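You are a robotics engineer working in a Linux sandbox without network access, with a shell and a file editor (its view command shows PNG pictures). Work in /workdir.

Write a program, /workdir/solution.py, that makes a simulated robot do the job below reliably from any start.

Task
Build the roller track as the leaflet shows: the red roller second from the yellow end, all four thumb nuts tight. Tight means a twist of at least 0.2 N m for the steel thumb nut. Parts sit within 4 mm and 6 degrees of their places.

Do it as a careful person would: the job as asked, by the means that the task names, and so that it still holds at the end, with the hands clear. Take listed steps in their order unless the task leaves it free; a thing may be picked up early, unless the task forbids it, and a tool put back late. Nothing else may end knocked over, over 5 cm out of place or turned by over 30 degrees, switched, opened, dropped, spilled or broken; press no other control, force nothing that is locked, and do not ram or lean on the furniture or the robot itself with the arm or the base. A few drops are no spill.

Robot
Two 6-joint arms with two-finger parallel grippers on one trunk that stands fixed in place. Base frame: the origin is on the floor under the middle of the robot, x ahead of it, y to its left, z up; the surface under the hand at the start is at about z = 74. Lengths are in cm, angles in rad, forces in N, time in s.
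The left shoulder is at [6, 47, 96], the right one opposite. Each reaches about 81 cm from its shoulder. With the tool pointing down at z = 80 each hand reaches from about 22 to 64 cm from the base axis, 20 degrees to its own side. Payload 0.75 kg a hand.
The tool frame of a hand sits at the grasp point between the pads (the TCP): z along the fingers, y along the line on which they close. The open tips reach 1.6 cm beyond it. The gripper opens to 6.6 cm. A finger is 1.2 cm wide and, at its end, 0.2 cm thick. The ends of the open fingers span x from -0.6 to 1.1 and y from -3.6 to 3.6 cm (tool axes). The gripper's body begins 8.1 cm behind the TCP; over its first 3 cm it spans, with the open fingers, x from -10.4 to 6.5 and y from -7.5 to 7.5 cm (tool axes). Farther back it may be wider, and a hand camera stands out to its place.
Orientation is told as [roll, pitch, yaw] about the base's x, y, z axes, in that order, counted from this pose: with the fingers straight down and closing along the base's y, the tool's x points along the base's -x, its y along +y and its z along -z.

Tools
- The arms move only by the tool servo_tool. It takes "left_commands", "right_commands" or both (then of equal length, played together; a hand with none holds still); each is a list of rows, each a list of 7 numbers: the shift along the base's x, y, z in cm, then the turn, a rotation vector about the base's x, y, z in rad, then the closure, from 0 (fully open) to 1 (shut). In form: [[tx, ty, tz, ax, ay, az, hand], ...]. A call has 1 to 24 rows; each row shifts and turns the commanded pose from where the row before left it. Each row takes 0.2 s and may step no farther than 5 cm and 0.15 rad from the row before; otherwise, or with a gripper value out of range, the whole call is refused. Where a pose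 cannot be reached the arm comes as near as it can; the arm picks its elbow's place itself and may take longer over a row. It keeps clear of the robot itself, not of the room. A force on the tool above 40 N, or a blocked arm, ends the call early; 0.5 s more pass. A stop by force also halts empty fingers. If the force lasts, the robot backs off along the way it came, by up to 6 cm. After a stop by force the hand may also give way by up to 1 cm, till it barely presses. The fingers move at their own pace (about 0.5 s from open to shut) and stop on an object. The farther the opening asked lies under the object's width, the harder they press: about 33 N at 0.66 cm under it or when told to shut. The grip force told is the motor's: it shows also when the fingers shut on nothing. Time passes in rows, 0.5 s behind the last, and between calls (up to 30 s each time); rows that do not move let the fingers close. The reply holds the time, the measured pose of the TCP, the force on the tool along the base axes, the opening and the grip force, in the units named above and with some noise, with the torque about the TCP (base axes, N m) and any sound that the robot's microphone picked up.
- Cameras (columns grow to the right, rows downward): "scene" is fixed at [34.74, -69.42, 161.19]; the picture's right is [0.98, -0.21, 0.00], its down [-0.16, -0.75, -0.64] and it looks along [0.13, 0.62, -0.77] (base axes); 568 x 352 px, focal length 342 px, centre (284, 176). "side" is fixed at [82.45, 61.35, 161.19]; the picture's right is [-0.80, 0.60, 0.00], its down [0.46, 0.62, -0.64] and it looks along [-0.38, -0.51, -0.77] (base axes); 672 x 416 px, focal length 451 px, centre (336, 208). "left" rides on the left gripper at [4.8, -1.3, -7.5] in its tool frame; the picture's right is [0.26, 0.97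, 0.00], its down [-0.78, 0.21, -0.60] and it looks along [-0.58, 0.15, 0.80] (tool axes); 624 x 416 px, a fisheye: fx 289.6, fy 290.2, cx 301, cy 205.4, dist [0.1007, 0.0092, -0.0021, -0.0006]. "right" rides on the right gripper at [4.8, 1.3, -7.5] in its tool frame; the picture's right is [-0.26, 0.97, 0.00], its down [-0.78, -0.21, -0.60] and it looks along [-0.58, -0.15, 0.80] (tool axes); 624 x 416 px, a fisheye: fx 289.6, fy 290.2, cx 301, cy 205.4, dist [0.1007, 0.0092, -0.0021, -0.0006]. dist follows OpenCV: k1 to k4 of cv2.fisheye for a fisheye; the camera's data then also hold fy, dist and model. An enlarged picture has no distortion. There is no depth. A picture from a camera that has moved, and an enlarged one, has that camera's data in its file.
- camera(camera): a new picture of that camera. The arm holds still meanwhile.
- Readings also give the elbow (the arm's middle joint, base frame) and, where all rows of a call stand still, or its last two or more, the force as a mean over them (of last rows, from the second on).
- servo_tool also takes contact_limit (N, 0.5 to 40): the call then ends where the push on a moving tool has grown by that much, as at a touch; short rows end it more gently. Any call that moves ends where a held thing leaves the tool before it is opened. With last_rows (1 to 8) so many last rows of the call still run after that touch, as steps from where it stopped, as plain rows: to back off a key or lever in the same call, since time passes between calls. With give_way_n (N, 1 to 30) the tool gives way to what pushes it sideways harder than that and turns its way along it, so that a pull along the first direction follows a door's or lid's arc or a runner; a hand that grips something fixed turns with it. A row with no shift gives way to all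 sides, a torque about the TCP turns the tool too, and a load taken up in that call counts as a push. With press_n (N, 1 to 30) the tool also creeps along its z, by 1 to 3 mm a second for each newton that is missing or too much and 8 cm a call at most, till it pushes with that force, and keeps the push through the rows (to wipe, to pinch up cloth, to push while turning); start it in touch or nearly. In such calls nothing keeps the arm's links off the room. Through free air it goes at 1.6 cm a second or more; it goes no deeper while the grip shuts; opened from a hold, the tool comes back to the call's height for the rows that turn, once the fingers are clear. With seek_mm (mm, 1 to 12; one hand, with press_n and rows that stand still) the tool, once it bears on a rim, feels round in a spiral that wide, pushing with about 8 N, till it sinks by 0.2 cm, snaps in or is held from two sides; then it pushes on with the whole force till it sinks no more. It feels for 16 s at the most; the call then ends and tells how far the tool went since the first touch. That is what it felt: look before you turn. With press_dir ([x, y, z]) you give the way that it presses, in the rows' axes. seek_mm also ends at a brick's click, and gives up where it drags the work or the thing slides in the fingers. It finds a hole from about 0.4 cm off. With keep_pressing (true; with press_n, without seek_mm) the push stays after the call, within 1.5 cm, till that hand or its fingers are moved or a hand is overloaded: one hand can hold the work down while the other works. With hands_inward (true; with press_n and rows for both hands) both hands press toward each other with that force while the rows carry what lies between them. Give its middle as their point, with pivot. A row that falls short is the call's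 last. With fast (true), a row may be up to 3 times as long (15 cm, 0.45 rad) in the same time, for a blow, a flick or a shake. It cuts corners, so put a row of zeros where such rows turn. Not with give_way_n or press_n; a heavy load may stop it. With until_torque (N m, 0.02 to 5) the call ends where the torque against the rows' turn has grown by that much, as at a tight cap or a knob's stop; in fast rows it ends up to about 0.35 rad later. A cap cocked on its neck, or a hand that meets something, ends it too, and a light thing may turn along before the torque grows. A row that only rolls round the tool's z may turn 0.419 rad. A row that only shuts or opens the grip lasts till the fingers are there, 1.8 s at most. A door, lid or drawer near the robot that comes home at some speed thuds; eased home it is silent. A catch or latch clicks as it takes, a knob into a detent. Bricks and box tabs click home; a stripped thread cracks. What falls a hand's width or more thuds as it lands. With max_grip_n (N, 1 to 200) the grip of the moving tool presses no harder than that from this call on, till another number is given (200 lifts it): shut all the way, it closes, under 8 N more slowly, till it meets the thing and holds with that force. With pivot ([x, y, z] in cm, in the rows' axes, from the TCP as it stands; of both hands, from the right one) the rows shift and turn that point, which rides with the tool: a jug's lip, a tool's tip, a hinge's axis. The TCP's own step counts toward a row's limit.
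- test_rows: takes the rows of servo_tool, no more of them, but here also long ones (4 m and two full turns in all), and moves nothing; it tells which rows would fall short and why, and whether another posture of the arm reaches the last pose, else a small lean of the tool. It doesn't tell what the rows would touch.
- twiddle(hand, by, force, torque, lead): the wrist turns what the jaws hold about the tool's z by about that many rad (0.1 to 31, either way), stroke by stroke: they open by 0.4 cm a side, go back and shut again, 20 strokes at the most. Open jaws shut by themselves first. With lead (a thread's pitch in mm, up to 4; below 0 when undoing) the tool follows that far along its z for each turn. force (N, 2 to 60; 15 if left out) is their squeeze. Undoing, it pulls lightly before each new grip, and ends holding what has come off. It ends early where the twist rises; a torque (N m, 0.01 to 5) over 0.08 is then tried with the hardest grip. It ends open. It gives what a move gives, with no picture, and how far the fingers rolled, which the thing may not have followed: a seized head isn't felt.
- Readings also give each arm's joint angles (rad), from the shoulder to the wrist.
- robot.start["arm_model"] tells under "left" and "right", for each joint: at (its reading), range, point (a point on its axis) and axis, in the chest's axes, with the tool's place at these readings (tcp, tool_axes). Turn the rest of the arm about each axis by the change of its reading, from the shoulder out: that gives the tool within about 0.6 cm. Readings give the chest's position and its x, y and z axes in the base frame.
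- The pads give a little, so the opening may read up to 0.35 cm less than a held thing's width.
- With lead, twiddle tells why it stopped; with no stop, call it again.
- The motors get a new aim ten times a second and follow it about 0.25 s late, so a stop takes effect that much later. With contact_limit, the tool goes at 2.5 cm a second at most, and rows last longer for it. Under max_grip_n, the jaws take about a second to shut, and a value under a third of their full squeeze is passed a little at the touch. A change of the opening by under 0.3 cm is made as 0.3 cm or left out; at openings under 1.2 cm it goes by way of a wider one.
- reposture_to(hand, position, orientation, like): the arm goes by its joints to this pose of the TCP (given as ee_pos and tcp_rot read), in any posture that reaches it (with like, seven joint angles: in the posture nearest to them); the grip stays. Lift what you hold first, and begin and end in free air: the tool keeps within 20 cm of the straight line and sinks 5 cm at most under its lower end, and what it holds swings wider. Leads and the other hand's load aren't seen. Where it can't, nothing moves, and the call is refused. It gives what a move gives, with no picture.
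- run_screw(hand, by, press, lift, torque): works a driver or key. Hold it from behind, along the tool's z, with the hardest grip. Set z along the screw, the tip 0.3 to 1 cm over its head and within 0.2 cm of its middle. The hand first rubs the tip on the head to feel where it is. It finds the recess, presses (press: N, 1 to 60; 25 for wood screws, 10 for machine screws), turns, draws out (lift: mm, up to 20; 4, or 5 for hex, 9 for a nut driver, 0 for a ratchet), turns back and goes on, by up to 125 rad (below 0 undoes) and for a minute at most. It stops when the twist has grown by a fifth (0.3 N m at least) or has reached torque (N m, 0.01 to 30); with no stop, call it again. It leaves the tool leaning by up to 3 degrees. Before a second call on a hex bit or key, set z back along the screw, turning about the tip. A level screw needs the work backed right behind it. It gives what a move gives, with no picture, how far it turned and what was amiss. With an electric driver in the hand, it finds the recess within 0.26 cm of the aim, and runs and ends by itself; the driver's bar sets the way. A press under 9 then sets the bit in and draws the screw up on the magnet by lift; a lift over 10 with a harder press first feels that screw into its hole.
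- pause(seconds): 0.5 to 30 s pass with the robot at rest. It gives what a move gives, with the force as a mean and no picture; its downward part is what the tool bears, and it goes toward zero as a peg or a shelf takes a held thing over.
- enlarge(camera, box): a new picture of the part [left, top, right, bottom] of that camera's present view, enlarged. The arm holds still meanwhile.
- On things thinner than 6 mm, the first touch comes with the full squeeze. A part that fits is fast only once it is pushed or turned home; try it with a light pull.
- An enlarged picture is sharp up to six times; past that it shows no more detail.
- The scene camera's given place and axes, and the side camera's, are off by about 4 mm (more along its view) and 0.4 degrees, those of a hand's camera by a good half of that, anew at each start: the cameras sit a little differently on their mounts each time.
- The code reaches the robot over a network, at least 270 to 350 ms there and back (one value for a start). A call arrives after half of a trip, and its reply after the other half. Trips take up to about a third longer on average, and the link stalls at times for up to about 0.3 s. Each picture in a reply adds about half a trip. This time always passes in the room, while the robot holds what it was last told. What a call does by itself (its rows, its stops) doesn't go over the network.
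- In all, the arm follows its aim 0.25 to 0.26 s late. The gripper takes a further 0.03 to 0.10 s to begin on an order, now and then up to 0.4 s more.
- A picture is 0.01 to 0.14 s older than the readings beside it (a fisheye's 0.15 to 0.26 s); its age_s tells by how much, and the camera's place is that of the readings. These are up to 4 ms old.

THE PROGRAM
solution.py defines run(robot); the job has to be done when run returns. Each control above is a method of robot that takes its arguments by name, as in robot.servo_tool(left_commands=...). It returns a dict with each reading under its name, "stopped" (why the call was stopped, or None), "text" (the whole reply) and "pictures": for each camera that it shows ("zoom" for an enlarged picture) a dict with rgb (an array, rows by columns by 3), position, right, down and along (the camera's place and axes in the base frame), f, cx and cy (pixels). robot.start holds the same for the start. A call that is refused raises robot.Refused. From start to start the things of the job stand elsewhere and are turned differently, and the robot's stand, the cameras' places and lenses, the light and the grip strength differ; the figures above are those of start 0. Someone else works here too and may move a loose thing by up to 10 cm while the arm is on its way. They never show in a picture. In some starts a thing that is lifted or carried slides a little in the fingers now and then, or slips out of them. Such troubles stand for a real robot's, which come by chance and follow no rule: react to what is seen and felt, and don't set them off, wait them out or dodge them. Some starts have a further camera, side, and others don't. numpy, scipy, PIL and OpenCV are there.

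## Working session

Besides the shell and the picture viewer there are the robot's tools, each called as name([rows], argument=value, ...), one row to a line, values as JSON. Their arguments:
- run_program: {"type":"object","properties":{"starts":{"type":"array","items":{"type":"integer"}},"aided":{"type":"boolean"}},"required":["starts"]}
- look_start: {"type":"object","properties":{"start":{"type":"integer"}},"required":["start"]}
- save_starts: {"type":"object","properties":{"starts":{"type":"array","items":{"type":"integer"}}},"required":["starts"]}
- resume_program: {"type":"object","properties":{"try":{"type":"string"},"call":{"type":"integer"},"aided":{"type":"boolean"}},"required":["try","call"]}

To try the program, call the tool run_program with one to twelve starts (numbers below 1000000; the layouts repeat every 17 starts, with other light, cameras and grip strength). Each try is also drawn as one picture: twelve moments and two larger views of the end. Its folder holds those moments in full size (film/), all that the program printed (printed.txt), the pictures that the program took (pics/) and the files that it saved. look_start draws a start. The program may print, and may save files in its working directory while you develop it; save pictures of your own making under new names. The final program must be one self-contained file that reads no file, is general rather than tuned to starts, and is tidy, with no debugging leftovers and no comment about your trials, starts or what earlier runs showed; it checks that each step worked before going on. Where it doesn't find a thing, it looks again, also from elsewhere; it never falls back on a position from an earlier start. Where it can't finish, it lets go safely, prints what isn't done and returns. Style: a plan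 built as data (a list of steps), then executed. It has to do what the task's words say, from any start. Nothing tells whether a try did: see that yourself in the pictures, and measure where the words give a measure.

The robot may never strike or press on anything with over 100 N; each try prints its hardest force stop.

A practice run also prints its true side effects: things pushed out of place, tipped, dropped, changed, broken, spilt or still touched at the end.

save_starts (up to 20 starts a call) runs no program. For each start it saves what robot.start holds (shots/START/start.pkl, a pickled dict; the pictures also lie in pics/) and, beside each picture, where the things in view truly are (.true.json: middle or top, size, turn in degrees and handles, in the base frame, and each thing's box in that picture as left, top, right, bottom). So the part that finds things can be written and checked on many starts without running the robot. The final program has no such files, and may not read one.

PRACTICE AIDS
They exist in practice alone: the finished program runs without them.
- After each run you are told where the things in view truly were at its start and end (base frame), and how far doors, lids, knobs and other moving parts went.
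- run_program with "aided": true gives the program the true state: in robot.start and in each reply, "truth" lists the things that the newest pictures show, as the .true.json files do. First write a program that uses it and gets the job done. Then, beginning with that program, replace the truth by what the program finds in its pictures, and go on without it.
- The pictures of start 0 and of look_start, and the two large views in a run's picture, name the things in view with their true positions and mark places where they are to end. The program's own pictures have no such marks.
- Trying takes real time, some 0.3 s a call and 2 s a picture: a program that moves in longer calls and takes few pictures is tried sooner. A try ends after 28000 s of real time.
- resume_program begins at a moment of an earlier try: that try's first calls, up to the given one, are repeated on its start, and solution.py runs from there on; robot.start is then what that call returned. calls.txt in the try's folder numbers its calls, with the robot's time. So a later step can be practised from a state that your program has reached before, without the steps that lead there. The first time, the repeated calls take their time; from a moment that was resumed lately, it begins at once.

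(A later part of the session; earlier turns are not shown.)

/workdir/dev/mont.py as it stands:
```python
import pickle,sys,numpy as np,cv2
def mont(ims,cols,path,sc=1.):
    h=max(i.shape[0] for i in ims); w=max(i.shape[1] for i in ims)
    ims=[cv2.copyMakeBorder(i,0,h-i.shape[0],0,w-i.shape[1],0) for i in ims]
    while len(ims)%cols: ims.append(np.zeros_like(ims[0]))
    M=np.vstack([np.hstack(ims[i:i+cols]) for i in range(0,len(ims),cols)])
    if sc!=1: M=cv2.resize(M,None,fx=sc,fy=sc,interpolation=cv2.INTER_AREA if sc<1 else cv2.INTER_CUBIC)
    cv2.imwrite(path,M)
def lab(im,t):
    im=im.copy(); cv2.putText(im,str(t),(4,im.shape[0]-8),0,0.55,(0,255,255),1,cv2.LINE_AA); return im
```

```bash
cd /workdir/dev; cat src/g_hands* src/h_plan*; cat x0.py
```

```text
# ---------------------------------------------------------------- handling

STROKE = 2.7
TIGHT = 0.2
WRIST_FRICTION = 0.05
# Poses from the frame's middle (x, y, z, yaw) that show it well once it stands near.
NEAR_VIEWS = ((0, 10, 18, 0), (0, 18, 14, -1.57))


class Builder(Watcher):
    """The actions that the plan is made of. Each checks its own outcome and raises Trouble if it failed."""

    def hover(self, hand, tool, least):
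        """Brings the open hand over a pose, clear of all things, and takes a picture from there."""
        arm, rise = self.rig.arms[hand], self.clear_rise(tool, least)
        self.park(self.rig.arms[OTHER[hand]])
        arm.order_opening(FULL_OPENING)
        arm.follow(arm.route(within_reach(hand, shifted(tool, rise * Z)), EMPTY_HEIGHT))
        return arm.look()

    def grip(self, arm, part, take):
        """Lowers the hand round a part and shuts it."""
        kind, held = part.kind, inverse(take) @ part.placed
        width = np.ptp(carry(held, kind.hull())[:, 1]) if kind.round_about is None else kind.size[1]
        arm.open_to(min(width + 1.3, FULL_OPENING))
        for rise, tolerance in ((kind.size[2] / 2 - kind.tips + 1.5, 0.25), (0, 0.16)):
            arm.move(shifted(take, rise * Z))
            arm.settle(shifted(take, rise * Z), tolerance, tries=2)
        arm.open_to(0)
        report("   opening", "%.2f" % arm.opening, self.rig.reply[arm.hand + "_gripper_force"], 10 * (arm.tool - take)[:3, 3])
        if abs(arm.opening - kind.gripped - width + kind.size[1]) > 0.14:
            raise Trouble(f"the grip on the {kind.name} failed")
        part.held, part.holder, part.taken = inverse(arm.tool) @ part.placed, arm, arm.tool
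        part.held[1, 3] = 0

    def take(self, part, target, mounting=False):
        """Grips a part so that it can be left at the target; gives the arm and the tool's pose there."""
        kind = part.kind
        for examined in (False, True):
            hold = self.bench.best_hold(part, part.placed, target, mounting)
            if hold is None:
                raise Trouble(f"no hand can carry the {kind.name} there")
            report("TAKE", kind.name, hold.hand, "%.2f" % hold.cost, part.placed[:3, 3], "to", target[:3, 3], "mounting" * mounting)
            picture = self.hover(hold.hand, hold.take, 4.5)
            seen = self.see_part(picture, part, part.placed, 0.42, 0.6, 0.2)
            if seen is not None and (examined or self.stands_upright(picture, kind, seen)):
                arm, take = self.rig.arms[hold.hand], seen @ inverse(part.placed) @ hold.take
                part.placed = seen
                self.grip(arm, part, take)
                self.see_held(arm.look(), part)
                return arm, hold.leave
            if not examined:
                self.put_right(part, hold.hand)
        raise Trouble(f"the {kind.name} is not where it was")

    def put_right(self, part, hand):
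        """Looks at a part from all sides, and turns it upright if it has tipped over."""
        for _ in range(5):
            yaw, angle = self.examine(part, hand)
            if angle == 0:
                return
            hold = self.bench.turning_hold(part, yaw, angle)
            if hold is None:
                break
            self.turn_over(part, hold)
            hand = hold.hand
        raise Trouble(f"the {part.kind.name} cannot be set upright")

    def turn_over(self, part, hold):
        arm = self.rig.arms[hold.hand]
        report("TURN", part.kind.name, hold.hand, "%.2f" % hold.cost, hold.take[:3, 3], hold.take[:3, 2], hold.leave[:3, 3], hold.leave[:3, 2])
        self.hover(hold.hand, hold.take, 4.5)
        self.grip(arm, part, hold.take)
        self.carry_to(arm, part, shifted(hold.leave, CLEARANCE * Z))
        self.touch_down(arm, part, hold.leave)
        part.placed, part.held = arm.tool @ part.held, None
        arm.open_to(arm.opening + 0.9)
        arm.move(shifted(arm.tool, -3 * arm.tool[:3, 2]), 0.7)
        self.withdraw(arm, arm.opening)

    def withdraw(self, arm, opening):
        arm.open_to(opening)
        arm.move(within_reach(arm.hand, shifted(arm.tool, 4.5 * Z)))

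    def let_go(self, arm, part, gap):
        part.placed, part.held = part.kind.upright(arm.tool @ part.held), None
        self.withdraw(arm, part.kind.size[1] + gap)

    def look_at_held(self, arm, part):
        if abs(arm.opening - part.kind.gripped) > 0.5:
            raise Trouble(f"the {part.kind.name} has slipped out of the hand")
        picture = arm.look()
        self.see_held(picture, part)
        return picture

    def carry_to(self, arm, part, goal):
        tools = self.bench.low_way(arm, part, goal)
        report("   carry", len(tools), np.array([tool[2, 3] for tool in tools]))
        end = within_reach(arm.hand, tools[-1])
        arm.follow(arm.line(arm.tool, within_reach(arm.hand, tools[0]), 1.5) + arm.through(tools[1:]) + arm.line(end, goal, 1.5))

    def bring_over(self, arm, part, leave, rise):
        """Carries the held part to above its target, and measures there how it sits in the hand."""
        self.carry_to(arm, part, within_reach(arm.hand, shifted(leave, rise * Z)))
        return self.look_at_held(arm, part)

    @staticmethod
    def aim(part, target, leave):
        """The tool's pose, near the planned one, that puts the held part on its target."""
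        now = leave @ part.held
        if part.kind.round_about is None:
            ways = [target @ spin for spin, _ in part.kind.spins()]
            return max(ways, key=lambda placed: dot(placed[:3, 0], now[:3, 0])) @ inverse(part.held)
        mine, wanted = now[:3, part.kind.round_about], target[:3, part.kind.round_about]
        turn = rotation(np.cross(mine, wanted) * np.sign(dot(mine, wanted)))
        return pose(target[:3, 3], turn @ now[:3, :3]) @ inverse(part.held)

    def touch_down(self, arm, part, goal):
        arm.move(shifted(goal, 0.6 * Z))
        for depth in (0.1, 0.3):
            arm.move(shifted(goal, -depth * Z), 0.7, touching=True)
            report("   lay", 10 * (arm.tool - goal)[:3, 3], arm.lead * 1000)
        if arm.tool[2, 3] > goal[2, 3] + 0.8:
            raise Trouble(f"something is in the way of the {part.kind.name}")
        arm.relax()

    def lay_down(self, arm, part, target, leave):
        self.bring_over(arm, part, leave, CLEARANCE + 0.3)
        self.touch_down(arm, part, self.aim(part, target, leave))
        self.let_go(arm, part, 1.0)

    def transfer(self, part, target):
        """Takes a part from the table and lays it down elsewhere on it."""
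        arm, leave = self.take(part, target)
        self.lay_down(arm, part, target, leave)
        arm.open_to(FULL_OPENING)
        part.placed = self.see_part(arm.look(), part, flat(*part.placed[:2, 3], heading(part.placed), target[2, 3]), 0.42)
        if part.placed is None:
            raise Trouble(f"the {part.kind.name} does not lie where it was laid")

    def make_ready(self, part):
        """Lays a part where it is out of the frame's way, and where the hand that will mount it can take it."""
        for _ in range(4):
            now = self.bench.ready_cost(part, part.placed)
            cost, spot = self.bench.next_spot(part) if now > 1.5 else (np.inf, None)
            if cost >= now:
                break
            self.transfer(part, spot)
        if self.bench.ready_cost(part, part.placed) == np.inf:
            raise Trouble(f"the {part.kind.name} cannot be brought within reach")

    def lay_ready(self, kind):
        for part in sorted(self.bench.loose(kind), key=lambda part: part.placed[0, 3]):
            self.make_ready(part)

    def wiggle(self, arm, goal, radius, turn):
        """Circles round a pose that lies below the touch, and turns to and fro."""
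        path = []
        for share in np.linspace(0, 1, 21):
            angle, size = 3 * 2 * np.pi * share, min(1, 0.4 + share, 12 * (1 - share))
            offset = size * radius * np.array([np.cos(angle), np.sin(angle), 0])
            swung = pose(goal[:3, 3] + offset, rotation(size * turn * np.sin(angle / 1.5) * Z) @ goal[:3, :3])
            path.append(self.calibration.joints(arm.hand, swung))
        arm.follow(path, touching=True)

    def line_up(self, arm, part, leave):
        """Holds the part just above its seat; gives the tool's pose that would seat it."""
        kind = part.kind
        for _ in range(3):
            goal = self.aim(part, self.bench.seat_of(part), leave)
            above = shifted(goal, (kind.entry + 0.45) * Z)
            arm.move(above)
            arm.settle(above, 0.13, kind.size[0] / 3, 5)
            self.look_at_held(arm, part)
            if np.linalg.norm((self.aim(part, self.bench.seat_of(part), leave) - goal)[:3, 3]) < 0.15:
                break
        return goal

    def press_in(self, arm, part, goal):
        """Lowers the held part onto its pins or into its slots; tells whether it has gone home."""
        kind, seat = part.kind, self.bench.seat_of(part)
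        for depth in (kind.entry - 0.7, -0.2)[kind is NUT:]:
            pressed = shifted(goal, depth * Z)
            arm.move(pressed, 1.0, touching=True)
            for radius in (0.2, 0.28, 0.35, 0.42, None):
                short = (arm.tool @ part.held)[2, 3] - seat[2, 3] - depth
                report("   insert", kind.name, "%.1f" % depth, radius, round(short, 2), 10 * (arm.tool - goal)[:2, 3], arm.lead * 1000)
                if short < 0.44:
                    break
                if radius is None:
                    return False
                # A soft arm that presses down also slides outward, so the circle is shifted against that.
                pressed = shifted(pressed, np.clip((goal - arm.tool)[:3, 3], -0.25, 0.25) * (1, 1, 0))
                self.wiggle(arm, pressed, radius, radius / 10)
                self.calibration.loosen_frame(0.04, 0.002)
        arm.move(goal, touching=True)
        arm.relax()
        self.look_at_held(arm, part)
        shift, turn = misplacement(kind, arm.tool @ part.held, seat)
        report("   pressed", "%.2f %.3f" % (shift, turn))
        return shift < 0.4 and turn < (0.15 if kind is NUT else 0.05)

    def set_in(self, arm, part, leave):
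        kind = part.kind
        rise = 5.3 if kind is NUT else kind.entry + 2.0
        for _ in range(3):
            if not self.check_frame(self.bring_over(arm, part, leave, rise)):
                arm.move(within_reach(arm.hand, shifted(leave, (rise + 3) * Z + 6 * leave[:3, 0])))
                self.check_frame(self.look_at_held(arm, part))
            if self.press_in(arm, part, self.line_up(arm, part, leave)):
                return self.let_go(arm, part, 0.7)
        raise Trouble(f"the {kind.name} does not go in")

    def check_seated(self, picture, part):
        seat = self.bench.seat_of(part)
        seen = self.see_part(picture, part, seat, 0.38, 0.3, 0.2)
        shift, turn = (np.inf, np.inf) if seen is None else misplacement(part.kind, seen, seat)
        report("   seated", part.kind.name, "%.2f %.3f" % (shift, turn))
        if shift > 0.4 or turn > 0.1:
            part.mounted = part.tight = False
            raise Trouble(f"the {part.kind.name} is not in its place")

    def mount(self, part):
        self.make_ready(part)
        arm, leave = self.take(part, self.bench.seat_of(part), mounting=True)
        self.set_in(arm, part, leave)
        part.mounted = True
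        arm.open_to(FULL_OPENING)
        picture = arm.look()
        self.calibration.loosen_frame(0.03, 0.002)
        self.check_frame(picture)
        self.check_seated(picture, part)

    def straddle(self, arm, part, clearance, behind=0.0):
        """Sets the upright fingers round a nut on its stud, with their tips this far above the rail."""
        axes = rotation(np.cross(arm.tool[:3, 2], -Z)) @ arm.tool[:3, :3]
        place = carry(self.calibration.frame(), np.r_[part.seat[:2, 3], RAIL_TOP + clearance + FINGERTIP])
        goal = pose(place - behind * axes[:, 0], axes)
        report("   straddle", 10 * (arm.tool - goal)[:3, 3])
        if np.linalg.norm((arm.tool - goal)[:3, 3] * (1, 1, 0.7)) > 0.17:
            arm.move(goal)
            arm.settle(goal, 0.13, 1.0)
            arm.relax()

    def wind_back(self, arm, angle):
        """Lifts the hand off the nut and turns it to a wrist angle."""
        self.withdraw(arm, 4.2)
        arm.fix_command()
        arm.roll(angle)

    def run_down(self, arm, part):
        """Spins a nut down, stroke by stroke, until it meets the rail."""
        self.wind_back(arm, -STROKE)
        for _ in range(10):
            self.straddle(arm, part, 0.6)
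            arm.order_opening(0)
            stopped = arm.roll(STROKE, 0.245, until_torque=0.1)
            report("   stroke", stopped, "%.2f %.2f" % (arm.joints[5], arm.opening), self.rig.reply[arm.hand + "_ft_torque"])
            if stopped or abs(arm.opening - NUT.gripped) > 0.3:
                return
            arm.order_opening(4.2)
            arm.roll(-STROKE)

    def snug(self, arm, part):
        """Turns a nut on in short steps; gives the twist that it bore."""
        self.wind_back(arm, -0.5)
        self.straddle(arm, part, 0.35, 0.15)
        arm.order_opening(0)
        twists = [0.0]
        for angle in -0.5 + 0.06 * np.arange(1, 13):
            if arm.roll(angle, rest=3) or abs(arm.opening - NUT.gripped) > 0.14:
                break
            twists.append(self.rig.reply[arm.hand + "_ft_torque"][2] - WRIST_FRICTION)
            if min(twists[-2:]) > 1.3 * TIGHT:
                break
        report("   snug", [round(each, 2) for each in twists], self.rig.reply[arm.hand + "_gripper_force"], arm.opening)
        return max(map(min, zip(twists, twists[1:])), default=0.0)

    def tighten(self, part):
        seat = self.bench.seat_of(part)
        hold = self.bench.best_hold(part, seat, seat, mounting=True)
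        if hold is None:
            raise Trouble("no hand reaches the thumb nut")
        arm, twist = self.rig.arms[hold.hand], 0.0
        self.check_frame(self.hover(hold.hand, hold.take, 4.5))
        for margin in (1.2, 1.15, 1.1, 1.0):
            if twist < TIGHT / 2:
                self.run_down(arm, part)
            twist = max(twist, self.snug(arm, part))
            if twist >= margin * TIGHT:
                break
        self.withdraw(arm, 4.2)
        if twist < TIGHT:
            raise Trouble("the thumb nut does not get tight")
        part.tight = True
        arm.open_to(FULL_OPENING)
        picture = arm.look()
        self.check_frame(picture)
        self.check_seated(picture, part)

    def wall_grip(self, hand):
        """The tool's pose, in the frame's axes, that pinches the near wall on this hand's side."""
        frame, heights, points = self.calibration.frame(), self.bench.heights(), hand_points(3.8)
        end, near = np.sign(frame[1, 0]) * SIDE[hand], -np.sign(frame[0, 1])
        pinch = pose((STUD_X * end, 8.65 * near, WALL_TOP - 1.4), rotation(np.pi / 2 * (1 + end) * Z))
        options = [pinch @ pose(axes=rotation(tilt * Y) @ np.diag([1.0, -1.0, -1.0])) for tilt in np.arange(0, -0.7, -0.1)]
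        return min(options, key=lambda grip: self.bench.tool_cost(hand, frame @ grip, heights, points) + 3 * grip[2, 2])

    def slide_frame(self, grips):
        """Slides the gripped frame along its way."""
        frame = self.calibration.frame()
        for place in self.bench.way[1:]:
            start, count = frame, int(np.linalg.norm((place - frame)[:2, 3]) / 4) + 1
            for share in np.linspace(0, 1, count + 1)[1:]:
                frame = between(start, place, share)
                self.calibration.put_frame(frame, 0.4, 0.02)
                paths = {arm: [arm.joints] + arm.line(arm.tool, frame @ grip, 1.0) for arm, grip in grips.items()}
                self.rig.play({arm: [joints + arm.lead for joints in path] for arm, path in paths.items()}, touching=True)
                if any(np.linalg.norm((arm.tool - frame @ grip)[:3, 3]) > 2 for arm, grip in grips.items()):
                    raise Trouble("the frame does not follow")

    def draw_frame(self):
        """Pinches the frame's near wall with both hands and draws it to the front of the table."""
        bench, arms = self.bench, self.rig.arms.values()
        self.survey()
        if any(bench.in_lane(part, part.placed) for part in bench.parts if not part.mounted) \
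                or np.linalg.norm((self.calibration.frame() - bench.way[0])[:2, 3]) > 1.5:
            raise Trouble("the frame's way is not free")
        frame, grips = self.calibration.frame(), {arm: self.wall_grip(arm.hand) for arm in arms}
        for arm in arms:
            arm.order_opening(3.8)
            arm.follow(arm.route(within_reach(arm.hand, shifted(frame @ grips[arm], 7 * Z)), 90))
        for rise in (3.9, 3.9, 0, 0):
            self.rig.play({arm: arm.commands(arm.line(arm.tool, shifted(frame @ grips[arm], rise * Z), 2.0)) for arm in arms})
        try:
            for arm in arms:
                arm.open_to(0)
            if any(abs(arm.opening - 2.25) > 0.3 for arm in arms):
                raise Trouble("the grip on the frame failed")
            self.slide_frame({arm: inverse(frame) @ arm.tool for arm in arms})
        finally:
            self.rig.play({arm: arm.commands([arm.joints]) for arm in arms})
            for arm in arms:
                arm.open_to(4.2)
            self.rig.play({arm: arm.commands(arm.line(arm.tool, within_reach(arm.hand, shifted(arm.tool, 9 * Z)), 2.5))
                           for arm in arms})
        bench.lane[:] = 0
        if not all([self.check_frame(picture) for picture in self.frame_views(NEAR_VIEWS)]) or not bench.frame_is_near():
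            raise Trouble("the frame has not come near enough")

    def inspect(self):
        """Looks at the finished track from both sides."""
        pictures = list(self.frame_views(NEAR_VIEWS + ((-6, 6, 16, 0),)))
        for picture in pictures:
            self.check_frame(picture)
        for part in self.bench.parts:
            seat = self.bench.seat_of(part)
            self.check_seated(max(pictures, key=lambda picture: self.clearness(picture, part.kind, seat)), part)

    def free_hands(self):
        """Lays down what is still held where it was taken from, and moves both hands out of the way."""
        for part in self.bench.parts:
            if part.held is not None:
                arm = part.holder
                try:
                    if abs(arm.opening - part.kind.gripped) < 0.5:
                        self.lay_down(arm, part, part.placed, self.aim(part, part.placed, part.taken))
                finally:
                    part.held = None
        for arm in self.rig.arms.values():
            if arm.tool[2, 3] < EMPTY_HEIGHT + 3:
                self.withdraw(arm, min(max(arm.opening, 2.4) + 1.0, FULL_OPENING))
            arm.order_opening(FULL_OPENING)
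        for arm in self.rig.arms.values():
            self.park(arm)


# ---------------------------------------------------------------- the plan

TRIES_PER_STEP = 5


@dataclass(eq=False)
class Step:
    """One thing to do. A step is passed over while `done` holds."""
    title: str
    action: Callable
    done: Callable = lambda: False


def build_plan(builder):
    bench = builder.bench
    plan = [Step("find the frame and the parts", builder.survey),
            Step("find a way for the frame", bench.plan_drag, bench.frame_is_near)]
    plan += [Step(f"lay each {kind.name} ready", partial(builder.lay_ready, kind), bench.frame_is_near)
             for kind in (RAIL, END_STOP, ENTRY_BLOCK, NUT, RED_ROLLER, PLAIN_ROLLER)]
    plan += [Step("draw the frame nearer", builder.draw_frame, bench.frame_is_near)]
    for kind in LEAFLET:
        for number, part in enumerate((part for part in bench.parts if part.kind is kind), 1):
            plan.append(Step(f"mount {kind.name} {number}", partial(builder.mount, part), partial(getattr, part, "mounted")))
            if kind is NUT:
                plan.append(Step(f"tighten {kind.name} {number}", partial(builder.tighten, part), partial(getattr, part, "tight")))
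    return plan + [Step("check the track", builder.inspect)]


def work_through(plan):
    """Does the steps that are not done yet; gives the one that failed, or None."""
    for step in plan:
        if not step.done():
            try:
                report("STEP", step.title)
                step.action()
            except Trouble as trouble:
                print(f"{step.title}: {trouble}")
                report("TROUBLE", step.title, trouble)
                return step
    return None


def execute(plan, builder):
    """After a failed step the hands are freed and the plan is taken up from the top, with a fresh look."""
    failures = Counter()
    while True:
        failed = work_through(plan)
        for _ in range(2):
            if work_through([Step("free the hands", builder.free_hands)]) is None:
                break
        failures[failed] += 1
        if failed is None or failures[failed] == TRIES_PER_STEP:
            return failed


def run(robot):
    builder = Builder(robot)
    plan = build_plan(builder)
    if execute(plan, builder) is None:
        print("The roller track is built, and its four thumb nuts are tight.")
    else:
        print("Not done: " + "; ".join(step.title for step in plan[1:] if not step.done()))


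import pickle, time, os, json, traceback
np.set_printoptions(precision=1,suppress=True,linewidth=200)
STATE={}
def report(*a):
    with open('report.txt','a') as f: print('%4d %6.1f'%(STATE.get('calls',0),STATE['rig'].reply['time_s']) if 'rig' in STATE else '',*a,file=f)
    if a[0]=='STEP' and 'builder' in STATE and 'calls' in STATE: save_state(STATE['builder'],a[1])
_call=Rig.call
def call2(self,tool,**k):
    STATE['rig']=self
    r=_call(self,tool,**k); self.last=r; STATE['calls']=STATE.get('calls',0)+1
    extra=[l for l in r['text'].split('\n') if l and not l.startswith(('left_','right_','chest','time','left joints allow','right joints allow'))]
    if extra and tool not in('camera','enlarge'): report('NOTE',' | '.join(extra))
    return r
Rig.call=call2
_look=Arm.look
def flush():
    if 'pic' in STATE:
        p,meta=STATE.pop('pic'); meta['fits']=[(Outline(p,s,T,o).pixels.astype(np.float32),T) for s,T,o in p.fits]
        with open('looks.pkl','ab') as f: pickle.dump(meta,f)
def look2(self):
    flush(); p=_look(self); c=self.rig.calibration; shot=dict(self.rig.last['pictures'][self.hand]); b=STATE.get('builder')
    shot['rgb']=cv2.imencode('.png',shot['rgb'])[1]
    STATE['pic']=p,dict(call=STATE['calls'],hand=self.hand,shot=shot,joints=p.joints,camera=c.camera(self.hand,p.joints),mount=c.mount(self.hand),opening=self.opening,truth=self.rig.last.get('truth'),frame=c.frame(),cal=(c.state.copy(),c.covariance.copy()),parts=[(q.kind.name,b.bench.place_of(q),q.held,q.mounted) for q in b.bench.parts] if b else [])
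    return p
Arm.look=look2
def save_state(b,tag):
    S=dict(cal=b.calibration.__dict__,calibrated=b.calibrated,arms={h:(a.lead,a.closure,a.command) for h,a in b.rig.arms.items()},bench={k:v for k,v in b.bench.__dict__.items() if k not in('parts','calibration')},parts=[{**p.__dict__,'kind':p.kind.name,'holder':p.holder and p.holder.hand} for p in b.bench.parts],calls=STATE['calls'],reply={k:v for k,v in b.rig.reply.items() if k!='pictures'},tag=tag)
    import zlib
    open(f'state_{STATE["calls"]:04d}.pkl','wb').write(zlib.compress(pickle.dumps(S)))
def load_state(robot,blob):
    import zlib
    S=pickle.loads(zlib.decompress(blob)); b=Builder.__new__(Builder); c=Calibration.__new__(Calibration); c.__dict__=S['cal']
    b.calibration=c; b.calibrated=S['calibrated']; b.rig=Rig.__new__(Rig); b.rig.robot=robot; b.rig.reply=S['reply']; b.rig.calibration=c; b.rig.arms={h:Arm(b.rig,h) for h in HANDS}
    for h,a in b.rig.arms.items(): a.lead,a.closure,a.command=S['arms'][h]
    b.bench=Bench(c); b.bench.__dict__.update(S['bench'])
    for p,q in zip(b.bench.parts,S['parts']): p.__dict__.update({**q,'kind':p.kind,'holder':b.rig.arms.get(q['holder'])})
    STATE.update(calls=S['calls'],builder=b,rig=b.rig,tag=S['tag']); return b
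_init=Builder.__init__
def init2(self,robot): _init(self,robot); STATE['builder']=self
Builder.__init__=init2
_run=run
def run(robot):
    t0=time.time()
    try:
        if 'BLOB' in globals():
            b=load_state(robot,BLOB()); plan=build_plan(b); i=[s.title for s in plan].index(STATE['tag']) if STATE['tag']!='free the hands' else None
            if 'test' in globals(): test(b)
            else:
                f=work_through(plan[i:]) if i is not None else 1
                work_through([Step("free the hands", b.free_hands)])
                if f: print(execute(plan,b))
        else: _run(robot)
    except Exception: report(traceback.format_exc()); print(traceback.format_exc()[-600:])
    flush(); print('end real %.0f cpu %.0f calls %d'%(time.time()-t0,time.process_time(),STATE.get('calls',0)))
```

```bash
cd /workdir/dev; tail -5 src/d_arm*; sed -n 1,75p src/e_bench*; cat v.py; cat q4.py; cat q5.py; tail -5 ../solution.py | cut -c1-200
```

```text
                raise Trouble(f"a move was stopped: {stopped}")
        for arm, joints in commands.items():
            arm.command, arm.lead = arm.command + joints[-1] - joints[0], joints[-1] - arm.joints
            if not touching:
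                arm.lead = np.clip(arm.lead, -SLACK, SLACK)


# ---------------------------------------------------------------- the table and what lies on it

CELL, CORNER, GRID = 0.25, np.array([14.0, -72.0]), (260, 576)
CLEARANCE = 1.8
CELL_PLACES = np.stack(np.meshgrid(*[np.arange(count) * CELL for count in GRID], indexing="ij"), axis=-1) + CORNER


@dataclass(eq=False)
class Part:
    kind: Kind
    seat: np.ndarray            # its place in the frame's axes
    placed: np.ndarray = None   # where it lies, once it has been found
    held: np.ndarray = None     # its pose in the tool's axes, while it is in a hand
    holder: Arm = None          # the arm that last took it
    taken: np.ndarray = None    # the tool's pose when it did
    mounted: bool = False
    tight: bool = False


def misplacement(kind, placed, wanted):
    """How far a part lies from a place, and by what angle; turns that leave it as it is do not count."""
    axes = (0, 2) if kind.round_about is None else (kind.round_about,)
    return np.linalg.norm((placed - wanted)[:3, 3]), \
        max(np.linalg.norm(np.cross(placed[:3, axis], wanted[:3, axis])) for axis in axes)


def cell_values(grid, points):
    cells = np.clip(np.round((points[..., :2] - CORNER) / CELL).astype(int), 0, np.subtract(GRID, 1))
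    return grid[cells[..., 0], cells[..., 1]]


def footprint(placed, length, width):
    corners = np.array([(1, 1, 0), (1, -1, 0), (-1, -1, 0), (-1, 1, 0)]) * (length / 2, width / 2, 0)
    return carry(placed, corners)[:, :2]


def paint(grid, corners, value):
    cells = np.round((corners - CORNER)[:, ::-1] / CELL * 16).astype(np.int32)
    cv2.fillConvexPoly(grid, cv2.convexHull(cells), value, shift=4)


def distances(taken):
    return cv2.distanceTransform((taken == 0).astype(np.uint8), cv2.DIST_L2, 5) * CELL


def grown(mask, margin):
    return distances(mask) <= margin


def hand_points(opening):
    """Points on the underside of the fingers and of the gripper's body, in the tool's axes."""
    rise, along, out = (axis.ravel() for axis in np.meshgrid(np.linspace(0, 6.5, 14), np.linspace(-1, 1, 5), (0, 1)))
    finger = np.stack([0.28 + along * (0.6 + 0.28 * rise), opening / 2 + out * (0.2 + 0.37 * rise), FINGERTIP - rise], 1)
    body = np.stack(np.meshgrid(np.arange(-10.5, 7, 0.7), np.arange(-7.7, 8, 0.7), -7.3), axis=-1).reshape(-1, 3)
    return np.concatenate([finger, finger * (1, -1, 1), body])


@dataclass
class Hold:
    """A way to carry a part: the tool's poses where it takes the part and where it leaves it."""
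    cost: float
    hand: str
    take: np.ndarray
    leave: np.ndarray


class Bench:
    """What is known of the table: its extent, what stands fixed on it, the frame and the parts."""

    def __init__(self, calibration):
        self.calibration = calibration
        self.parts = [Part(kind, seat) for kind, seats in LEAFLET.items() for seat in seats]
        self.table = np.zeros(GRID, np.uint8)
# usage: v.py run_dir call[,call..] [cols] [scale] [crop]
import sys,pickle,cv2,numpy as np
from mont import *
def looks(d):
    L=[]
    with open('/workdir/runs/'+d+'/looks.pkl','rb') as f:
        while 1:
            try: L.append(pickle.load(f))
            except EOFError: break
    return L
if __name__=='__main__':
    ims=[]; sc=float(sys.argv[3]) if len(sys.argv)>3 else 1; crop=eval(sys.argv[4]) if len(sys.argv)>4 else None
    for spec in sys.argv[1].split('+'):
      d,cs=spec.split(':'); L={m['call']:m for m in looks(d)}
      for c in cs.split(','):
        raw=c.endswith('r'); m=L[int(c.rstrip('r'))]; im=cv2.imdecode(m['shot']['rgb'],1)[:,:,::-1]; im=cv2.resize(im,None,fx=sc,fy=sc,interpolation=cv2.INTER_CUBIC)
        for (px,T),col in zip([] if raw else m['fits'],[(255,0,255),(0,255,0),(255,255,0),(0,0,255)]*20):
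            for u in px: cv2.circle(im,tuple(np.round(((u+.5)*sc-.5)*16).astype(int)),9,col,-1,cv2.LINE_AA,4)
        if crop: im=im[int(crop[1]*sc):int(crop[3]*sc),int(crop[0]*sc):int(crop[2]*sc)].copy()
        cv2.putText(im,d[-3:]+':'+c,(4,14),0,.5,(0,255,255),1); ims.append(im)
    n=int(sys.argv[2]) if len(sys.argv)>2 else 2
    h=max(i.shape[0] for i in ims); w=max(i.shape[1] for i in ims)
    ims=[np.pad(i,((0,h-i.shape[0]),(0,w-i.shape[1]),(0,0))) for i in ims]
    while len(ims)%n: ims.append(ims[0]*0)
    cv2.imwrite('/tmp/v.png',np.vstack([np.hstack(ims[i:i+n]) for i in range(0,len(ims),n)]))
from ld import *
from v import looks
def pic(m):
    s=dict(m['shot']); s['rgb']=cv2.imdecode(s['rgb'],1); p=Picture(s); p.mask_fingers(m['mount'],m['opening'],0.03); p.hand=m['hand']; p.joints=m['joints']; p.fits=[]; return p
def nut2(rd=1.2,zd=-0.2,rc=0.62,top=0.71,bot=-0.71):
    shape = Shape()
    shape.ring(top * Z, Z, rd-0.03, "rim", ANY, count=48)
    shape.ring(top * Z, Z, 0.3, "hole", LIGHT, count=24)
    shape.rod((zd+0.1) * Z, (top-0.15) * Z, rd,gap=.15)
    shape.ring(zd * Z, -Z, rd-0.03, "rim", ANY, count=36)
    shape.rod((bot+.08) * Z, (zd-0.08) * Z, rc,gap=.12)
    shape.ring(bot * Z, -Z, rc, "rim", ANY, count=24)
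    shape.ring(bot * Z, -Z, 0.3, "hole", LIGHT, count=16)
    shape.boxes+=[((-0.83, -0.83, zd), (0.83, 0.83, top)),((-1.1, -0.45, zd), (1.1, 0.45, top)),((-.45, -1.1, zd), (.45, 1.1, top)),((-.45,-.45,bot),(.45,.45,zd))]
    return shape
if __name__=='__main__':
    L={m['call']:m for m in looks('017_start202')}; ims=[]
    for c in (210,300):
        m=L[c]; p=pic(m); V=inverse(m['camera']); best=None
        for yaw in np.arange(0,6.28,.52):
            g=V@flat(26.2,-3.9,yaw,75.22)@pose(axes=rotation(np.pi/2*Y))
            f=search_shape(p,nut2(),g,spread((.1,.5,.5),(.25,.02,.001)))
            if best is None or f.quality>best.quality: best=f
        print(best.quality,best.count,m['camera']@best.placed)
        for sh in (None,nut2()):
            im=draw(p,sh,best.placed,sc=8); u=(p.project(best.placed[:3,3])*8).astype(int); ims.append(im[u[1]-300:u[1]+300,u[0]-300:u[0]+300])
    mont(ims,2,'/tmp/v.png',0.9)
from ld import *
from v import looks
np.set_printoptions(precision=1)
for d in sys.argv[1:]:
    L=looks(d); seen={}
    for m in L:
        if not m['truth']: continue
        for t in m['truth']:
            n={'guide rail':'rail','brake roller':'red roller','steel thumb nut':'thumb nut'}.get(t['name'],t['name'])
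            P=[pl[:3,3] if held is None else (m['camera']@inverse(m['mount'])@held)[:3,3] for k,pl,held,mo in m['parts'] if k==n and pl is not None]
            if n=='track frame': P=[m['frame'][:3,3]+4*Z]
            if P and m['call']>35:
                e=np.linalg.norm(np.array(P)-t['centre'],axis=1).min()
                key=(n,tuple(t['centre']))
                if e>2 and key not in seen: seen[key]=1; print(d,m['call'],n,t['centre'],'tilt',t['tilt'],'off %.1f'%e)
        for k in (ENTRY_BLOCK,RAIL):
            p=b.bench.loose(k)[-1]; yaw=heading(p.placed)
            h=turn(p,yaw,0,1.0); view(p,h,np.pi/2); b.put_right(p,h); truth(p)
    except Exception: report(traceback.format_exc()); print(traceback.format_exc()[-500:])
    flush()
```

run_program(starts=[202,204,201,203], aided=true)

```text
start 202: the program ran to its end; ended at 607 s after 253 calls; force stops 0; side effects: none; picture: runs/020_start202/film.png
truly, at the start (base frame, cm): track frame middle [51.0, 0.0, 78.0], turned -92.0 degrees; plain roller middle [54.7, 39.6, 76.1], turned -105.0 degrees; plain roller middle [53.2, 33.8, 76.1], turned -105.0 degrees; plain roller middle [55.6, -23.3, 76.1], turned -91.0 degrees; plain roller middle [55.5, -29.3, 76.1], turned -91.0 degrees; brake roller middle [51.6, 28.0, 76.1], turned -105.0 degrees; plain roller middle [55.4, -35.3, 76.1], turned -91.0 degrees; guide rail middle [29.1, 1.9, 75.1], turned -90.0 degrees; guide rail middle [35.6, 2.5, 75.1], turned -93.0 degrees; end stop middle [33.8, 44.5, 76.3], turned 28.0 degrees; entry block middle [35.6, 29.1, 75.3], turned 164.0 degrees; steel thumb nut middle [32.4, -26.7, 74.7], turned 127.0 degrees; steel thumb nut middle [44.5, -46.4, 74.7], turned 106.0 degrees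; steel thumb nut middle [37.2, -19.4, 74.7], turned -77.0 degrees; steel thumb nut middle [40.2, -30.0, 74.7], turned -122.0 degrees; roller rest middle [55.5, -29.3, 74.5], turned -91.0 degrees
truly, at the end (base frame, cm): track frame middle [51.0, 0.0, 78.0], turned -92.0 degrees; plain roller middle [54.7, 39.6, 76.1], turned -105.0 degrees; plain roller middle [53.2, 33.8, 76.1], turned -105.0 degrees; plain roller middle [55.6, -23.3, 76.1], turned -91.0 degrees; plain roller middle [55.5, -29.3, 76.1], turned -91.0 degrees; brake roller middle [51.6, 28.0, 76.1], turned -105.0 degrees; plain roller middle [55.4, -35.3, 76.1], turned -91.0 degrees; guide rail middle [28.8, 16.9, 76.6], turned -16.0 degrees; guide rail middle [35.6, 2.5, 75.1], turned -93.0 degrees; end stop middle [33.8, 44.5, 76.3], turned 28.0 degrees; entry block middle [37.6, 29.4, 75.3], turned -150.0 degrees; steel thumb nut middle [32.4, -26.7, 74.7], turned 127.0 degrees; steel thumb nut middle [44.5, -46.4, 74.7], turned 106.0 degrees; steel thumb nut middle [37.2, -19.4, 74.7], turned -77.0 degrees; steel thumb nut middle [40.2, -30.0, 74.7], turned -123.0 degrees; roller rest middle [53.2, 33.8, 74.5], turned -105.0 degrees
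,h,np.pi/2); b.put_right(p,h); truth(p)
                                            ~~~~~~~~~~~^^^^^
  File "solution.py", line 1568, in put_right
    yaw, angle = self.examine(part, hand)
                 ~~~~~~~~~~~~^^^^^^^^^^^^
  File "solution.py", line 1353, in examine
    return self.judge(part, pictures)
           ~~~~~~~~~~^^^^^^^^^^^^^^^^
  File "solution.py", line 1374, in judge
    raise Trouble(f"the {kind.name} is not where it was")
<run_path>.Trouble: the rail is not where it was

start 204: the program ran to its end; ended at 602 s after 248 calls; force stops 0; side effects: none; picture: runs/020_start204/film.png
truly, at the start (base frame, cm): track frame middle [54.4, 0.6, 78.0], turned -87.0 degrees; plain roller middle [64.3, 37.8, 76.1], turned -127.0 degrees; plain roller middle [60.7, 33.0, 76.1], turned -127.0 degrees; plain roller middle [60.6, -27.1, 76.1], turned -71.0 degrees; plain roller middle [62.5, -32.8, 76.1], turned -71.0 degrees; brake roller middle [57.1, 28.1, 76.1], turned -127.0 degrees; plain roller middle [64.4, -38.5, 76.1], turned -71.0 degrees; guide rail middle [32.0, -0.6, 75.1], turned -88.0 degrees; guide rail middle [36.8, 0.8, 75.1], turned -89.0 degrees; end stop middle [40.1, 38.7, 76.3], turned -91.0 degrees; entry block middle [36.1, 28.8, 75.3], turned -136.0 degrees; steel thumb nut middle [35.3, -27.3, 74.7], turned 8.0 degrees; steel thumb nut middle [45.9, -25.2, 74.7], turned 80.0 degrees; steel thumb nut middle [35.3, -22.5, 74.7], turned 21.0 degrees; steel thumb nut middle [32.8, -40.5, 74.7], turned -155.0 degrees; roller rest middle [62.5, -32.8, 74.5], turned -71.0 degrees
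truly, at the end (base frame, cm): track frame middle [54.4, 0.6, 78.0], turned -87.0 degrees; plain roller middle [64.3, 37.8, 76.1], turned -127.0 degrees; plain roller middle [60.7, 33.0, 76.1], turned -127.0 degrees; plain roller middle [61.0, -25.8, 76.1], turned -74.0 degrees; plain roller middle [62.7, -31.5, 76.1], turned -74.0 degrees; brake roller middle [57.4, 28.0, 76.1], turned -127.0 degrees; plain roller middle [64.5, -37.2, 76.1], turned -74.0 degrees; guide rail middle [32.0, -0.6, 75.1], turned -88.0 degrees; guide rail middle [45.1, -43.0, 75.1], turned 179.0 degrees; end stop middle [40.1, 38.7, 76.3], turned -91.0 degrees; entry block middle [40.0, 28.8, 75.3], turned -90.0 degrees; steel thumb nut middle [35.7, -26.9, 74.7], turned -162.0 degrees; steel thumb nut middle [46.1, -24.4, 74.7], turned 13.0 degrees; steel thumb nut middle [42.2, -27.4, 74.7], turned 25.0 degrees; steel thumb nut middle [33.1, -38.8, 74.7], turned -163.0 degrees; roller rest middle [62.8, -31.5, 74.5], turned -74.0 degrees

start 201: the program ran to its end; ended at 593 s after 251 calls; force stops 0; side effects: none; picture: runs/020_start201/film.png
truly, at the start (base frame, cm): track frame middle [59.4, 7.3, 78.0], turned -89.0 degrees; plain roller middle [61.2, 52.3, 75.5], turned -102.0 degrees; plain roller middle [57.2, 36.0, 76.1], turned -93.0 degrees; plain roller middle [58.4, -15.2, 76.1], turned -93.0 degrees; plain roller middle [58.0, -21.2, 76.1], turned -93.0 degrees; brake roller middle [56.9, 30.1, 76.1], turned -93.0 degrees; plain roller middle [57.7, -27.2, 76.1], turned -93.0 degrees; guide rail middle [33.8, 4.0, 75.1], turned -90.0 degrees; guide rail middle [44.6, 4.2, 75.1], turned -95.0 degrees; end stop middle [40.4, 33.2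, 76.3], turned 174.0 degrees; entry block middle [32.9, 40.8, 75.3], turned -24.0 degrees; steel thumb nut middle [34.3, -20.9, 74.7], turned 169.0 degrees; steel thumb nut middle [47.1, -33.6, 74.7], turned -50.0 degrees; steel thumb nut middle [43.8, -22.4, 74.7], turned -30.0 degrees; steel thumb nut middle [57.9, -37.0, 74.7], turned -167.0 degrees; roller rest middle [58.0, -21.2, 74.5], turned -93.0 degrees
truly, at the end (base frame, cm): track frame middle [59.4, 7.3, 78.0], turned -89.0 degrees; plain roller middle [61.2, 52.3, 75.5], turned -102.0 degrees; plain roller middle [57.2, 36.0, 76.1], turned -93.0 degrees; plain roller middle [58.4, -15.2, 76.1], turned -93.0 degrees; plain roller middle [58.0, -21.2, 76.1], turned -93.0 degrees; brake roller middle [56.9, 30.1, 76.1], turned -93.0 degrees; plain roller middle [57.7, -27.2, 76.1], turned -93.0 degrees; guide rail middle [33.8, 4.0, 75.1], turned -90.0 degrees; guide rail middle [46.2, 57.3, 75.1], turned 29.0 degrees; end stop middle [40.4, 33.2, 76.3], turned 174.0 degrees; entry block middle [33.0, 40.7, 75.3], turned -120.0 degrees; steel thumb nut middle [34.3, -20.9, 74.7], turned 169.0 degrees; steel thumb nut middle [47.1, -33.5, 74.7], turned -49.0 degrees; steel thumb nut middle [41.0, -22.9, 74.7], turned 5.0 degrees; steel thumb nut middle [57.9, -37.0, 74.7], turned -167.0 degrees; roller rest middle [57.2, 36.0, 74.5], turned -93.0 degrees

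start 203: the program ran to its end; ended at 396 s after 159 calls; force stops 1, the hardest at 46 N; side effects: rt entry is still touched; picture: runs/020_start203/film.png
truly, at the start (base frame, cm): track frame middle [52.6, 2.0, 78.0], turned -87.0 degrees; plain roller middle [53.7, 37.1, 76.1], turned -101.0 degrees; plain roller middle [52.6, 31.2, 76.1], turned -101.0 degrees; plain roller middle [57.7, -28.3, 76.1], turned -129.0 degrees; plain roller middle [53.9, -33.0, 76.1], turned -129.0 degrees; brake roller middle [51.4, 25.3, 76.1], turned -101.0 degrees; plain roller middle [50.1, -37.6, 76.1], turned -129.0 degrees; guide rail middle [30.4, 4.5, 75.1], turned -90.0 degrees; guide rail middle [34.5, -11.0, 75.1], turned -91.0 degrees; end stop middle [37.5, 35.6, 76.3], turned 178.0 degrees; entry block middle [31.2, 34.3, 75.3], turned -14.0 degrees; steel thumb nut middle [34.6, -32.8, 74.7], turned -25.0 degrees; steel thumb nut middle [28.0, -30.3, 74.7], turned 85.0 degrees; steel thumb nut middle [28.2, -20.5, 74.7], turned -16.0 degrees; steel thumb nut middle [34.5, -42.4, 74.7], turned 148.0 degrees; roller rest middle [53.9, -33.0, 74.5], turned -129.0 degrees
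truly, at the end (base frame, cm): track frame middle [52.6, 2.0, 78.0], turned -87.0 degrees; plain roller middle [53.7, 37.1, 76.1], turned -101.0 degrees; plain roller middle [52.6, 31.2, 76.1], turned -101.0 degrees; plain roller middle [57.7, -28.3, 76.1], turned -129.0 degrees; plain roller middle [53.9, -33.0, 76.1], turned -129.0 degrees; brake roller middle [51.4, 25.3, 76.1], turned -101.0 degrees; plain roller middle [50.1, -37.6, 76.1], turned -129.0 degrees; guide rail middle [30.4, 4.5, 75.1], turned -90.0 degrees; guide rail middle [34.5, -11.0, 75.1], turned -91.0 degrees; end stop middle [37.9, 35.7, 76.3], turned 179.0 degrees; entry block middle [31.0, 34.1, 77.8], turned 60.0 degrees; steel thumb nut middle [34.6, -32.7, 74.7], turned 35.0 degrees; steel thumb nut middle [28.0, -30.3, 74.7], turned 85.0 degrees; steel thumb nut middle [28.2, -20.5, 74.7], turned -16.0 degrees; steel thumb nut middle [34.4, -42.4, 74.7], turned 147.0 degrees; roller rest middle [52.6, 31.2, 74.5], turned -101.0 degrees
~~~~~~~^^^^^^^^^^^^^^^^^^^^^^^^^^^^^^^^^^^^^^^^^^^^
  File "solution.py", line 760, in follow
    self.rig.play({self: self.commands(path)}, touching)
    ~~~~~~~~~~~~~^^^^^^^^^^^^^^^^^^^^^^^^^^^^^^^^^^^^^^^
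  File "solution.py", line 840, in play
    raise Trouble(f"a move was stopped: {stopped}")
<run_path>.Trouble: a move was stopped: stopped in row 1 (left hand): the force on the tool passed its limit at 46 N (the readings are from after the stop); the commanded pose is now the measured one
```

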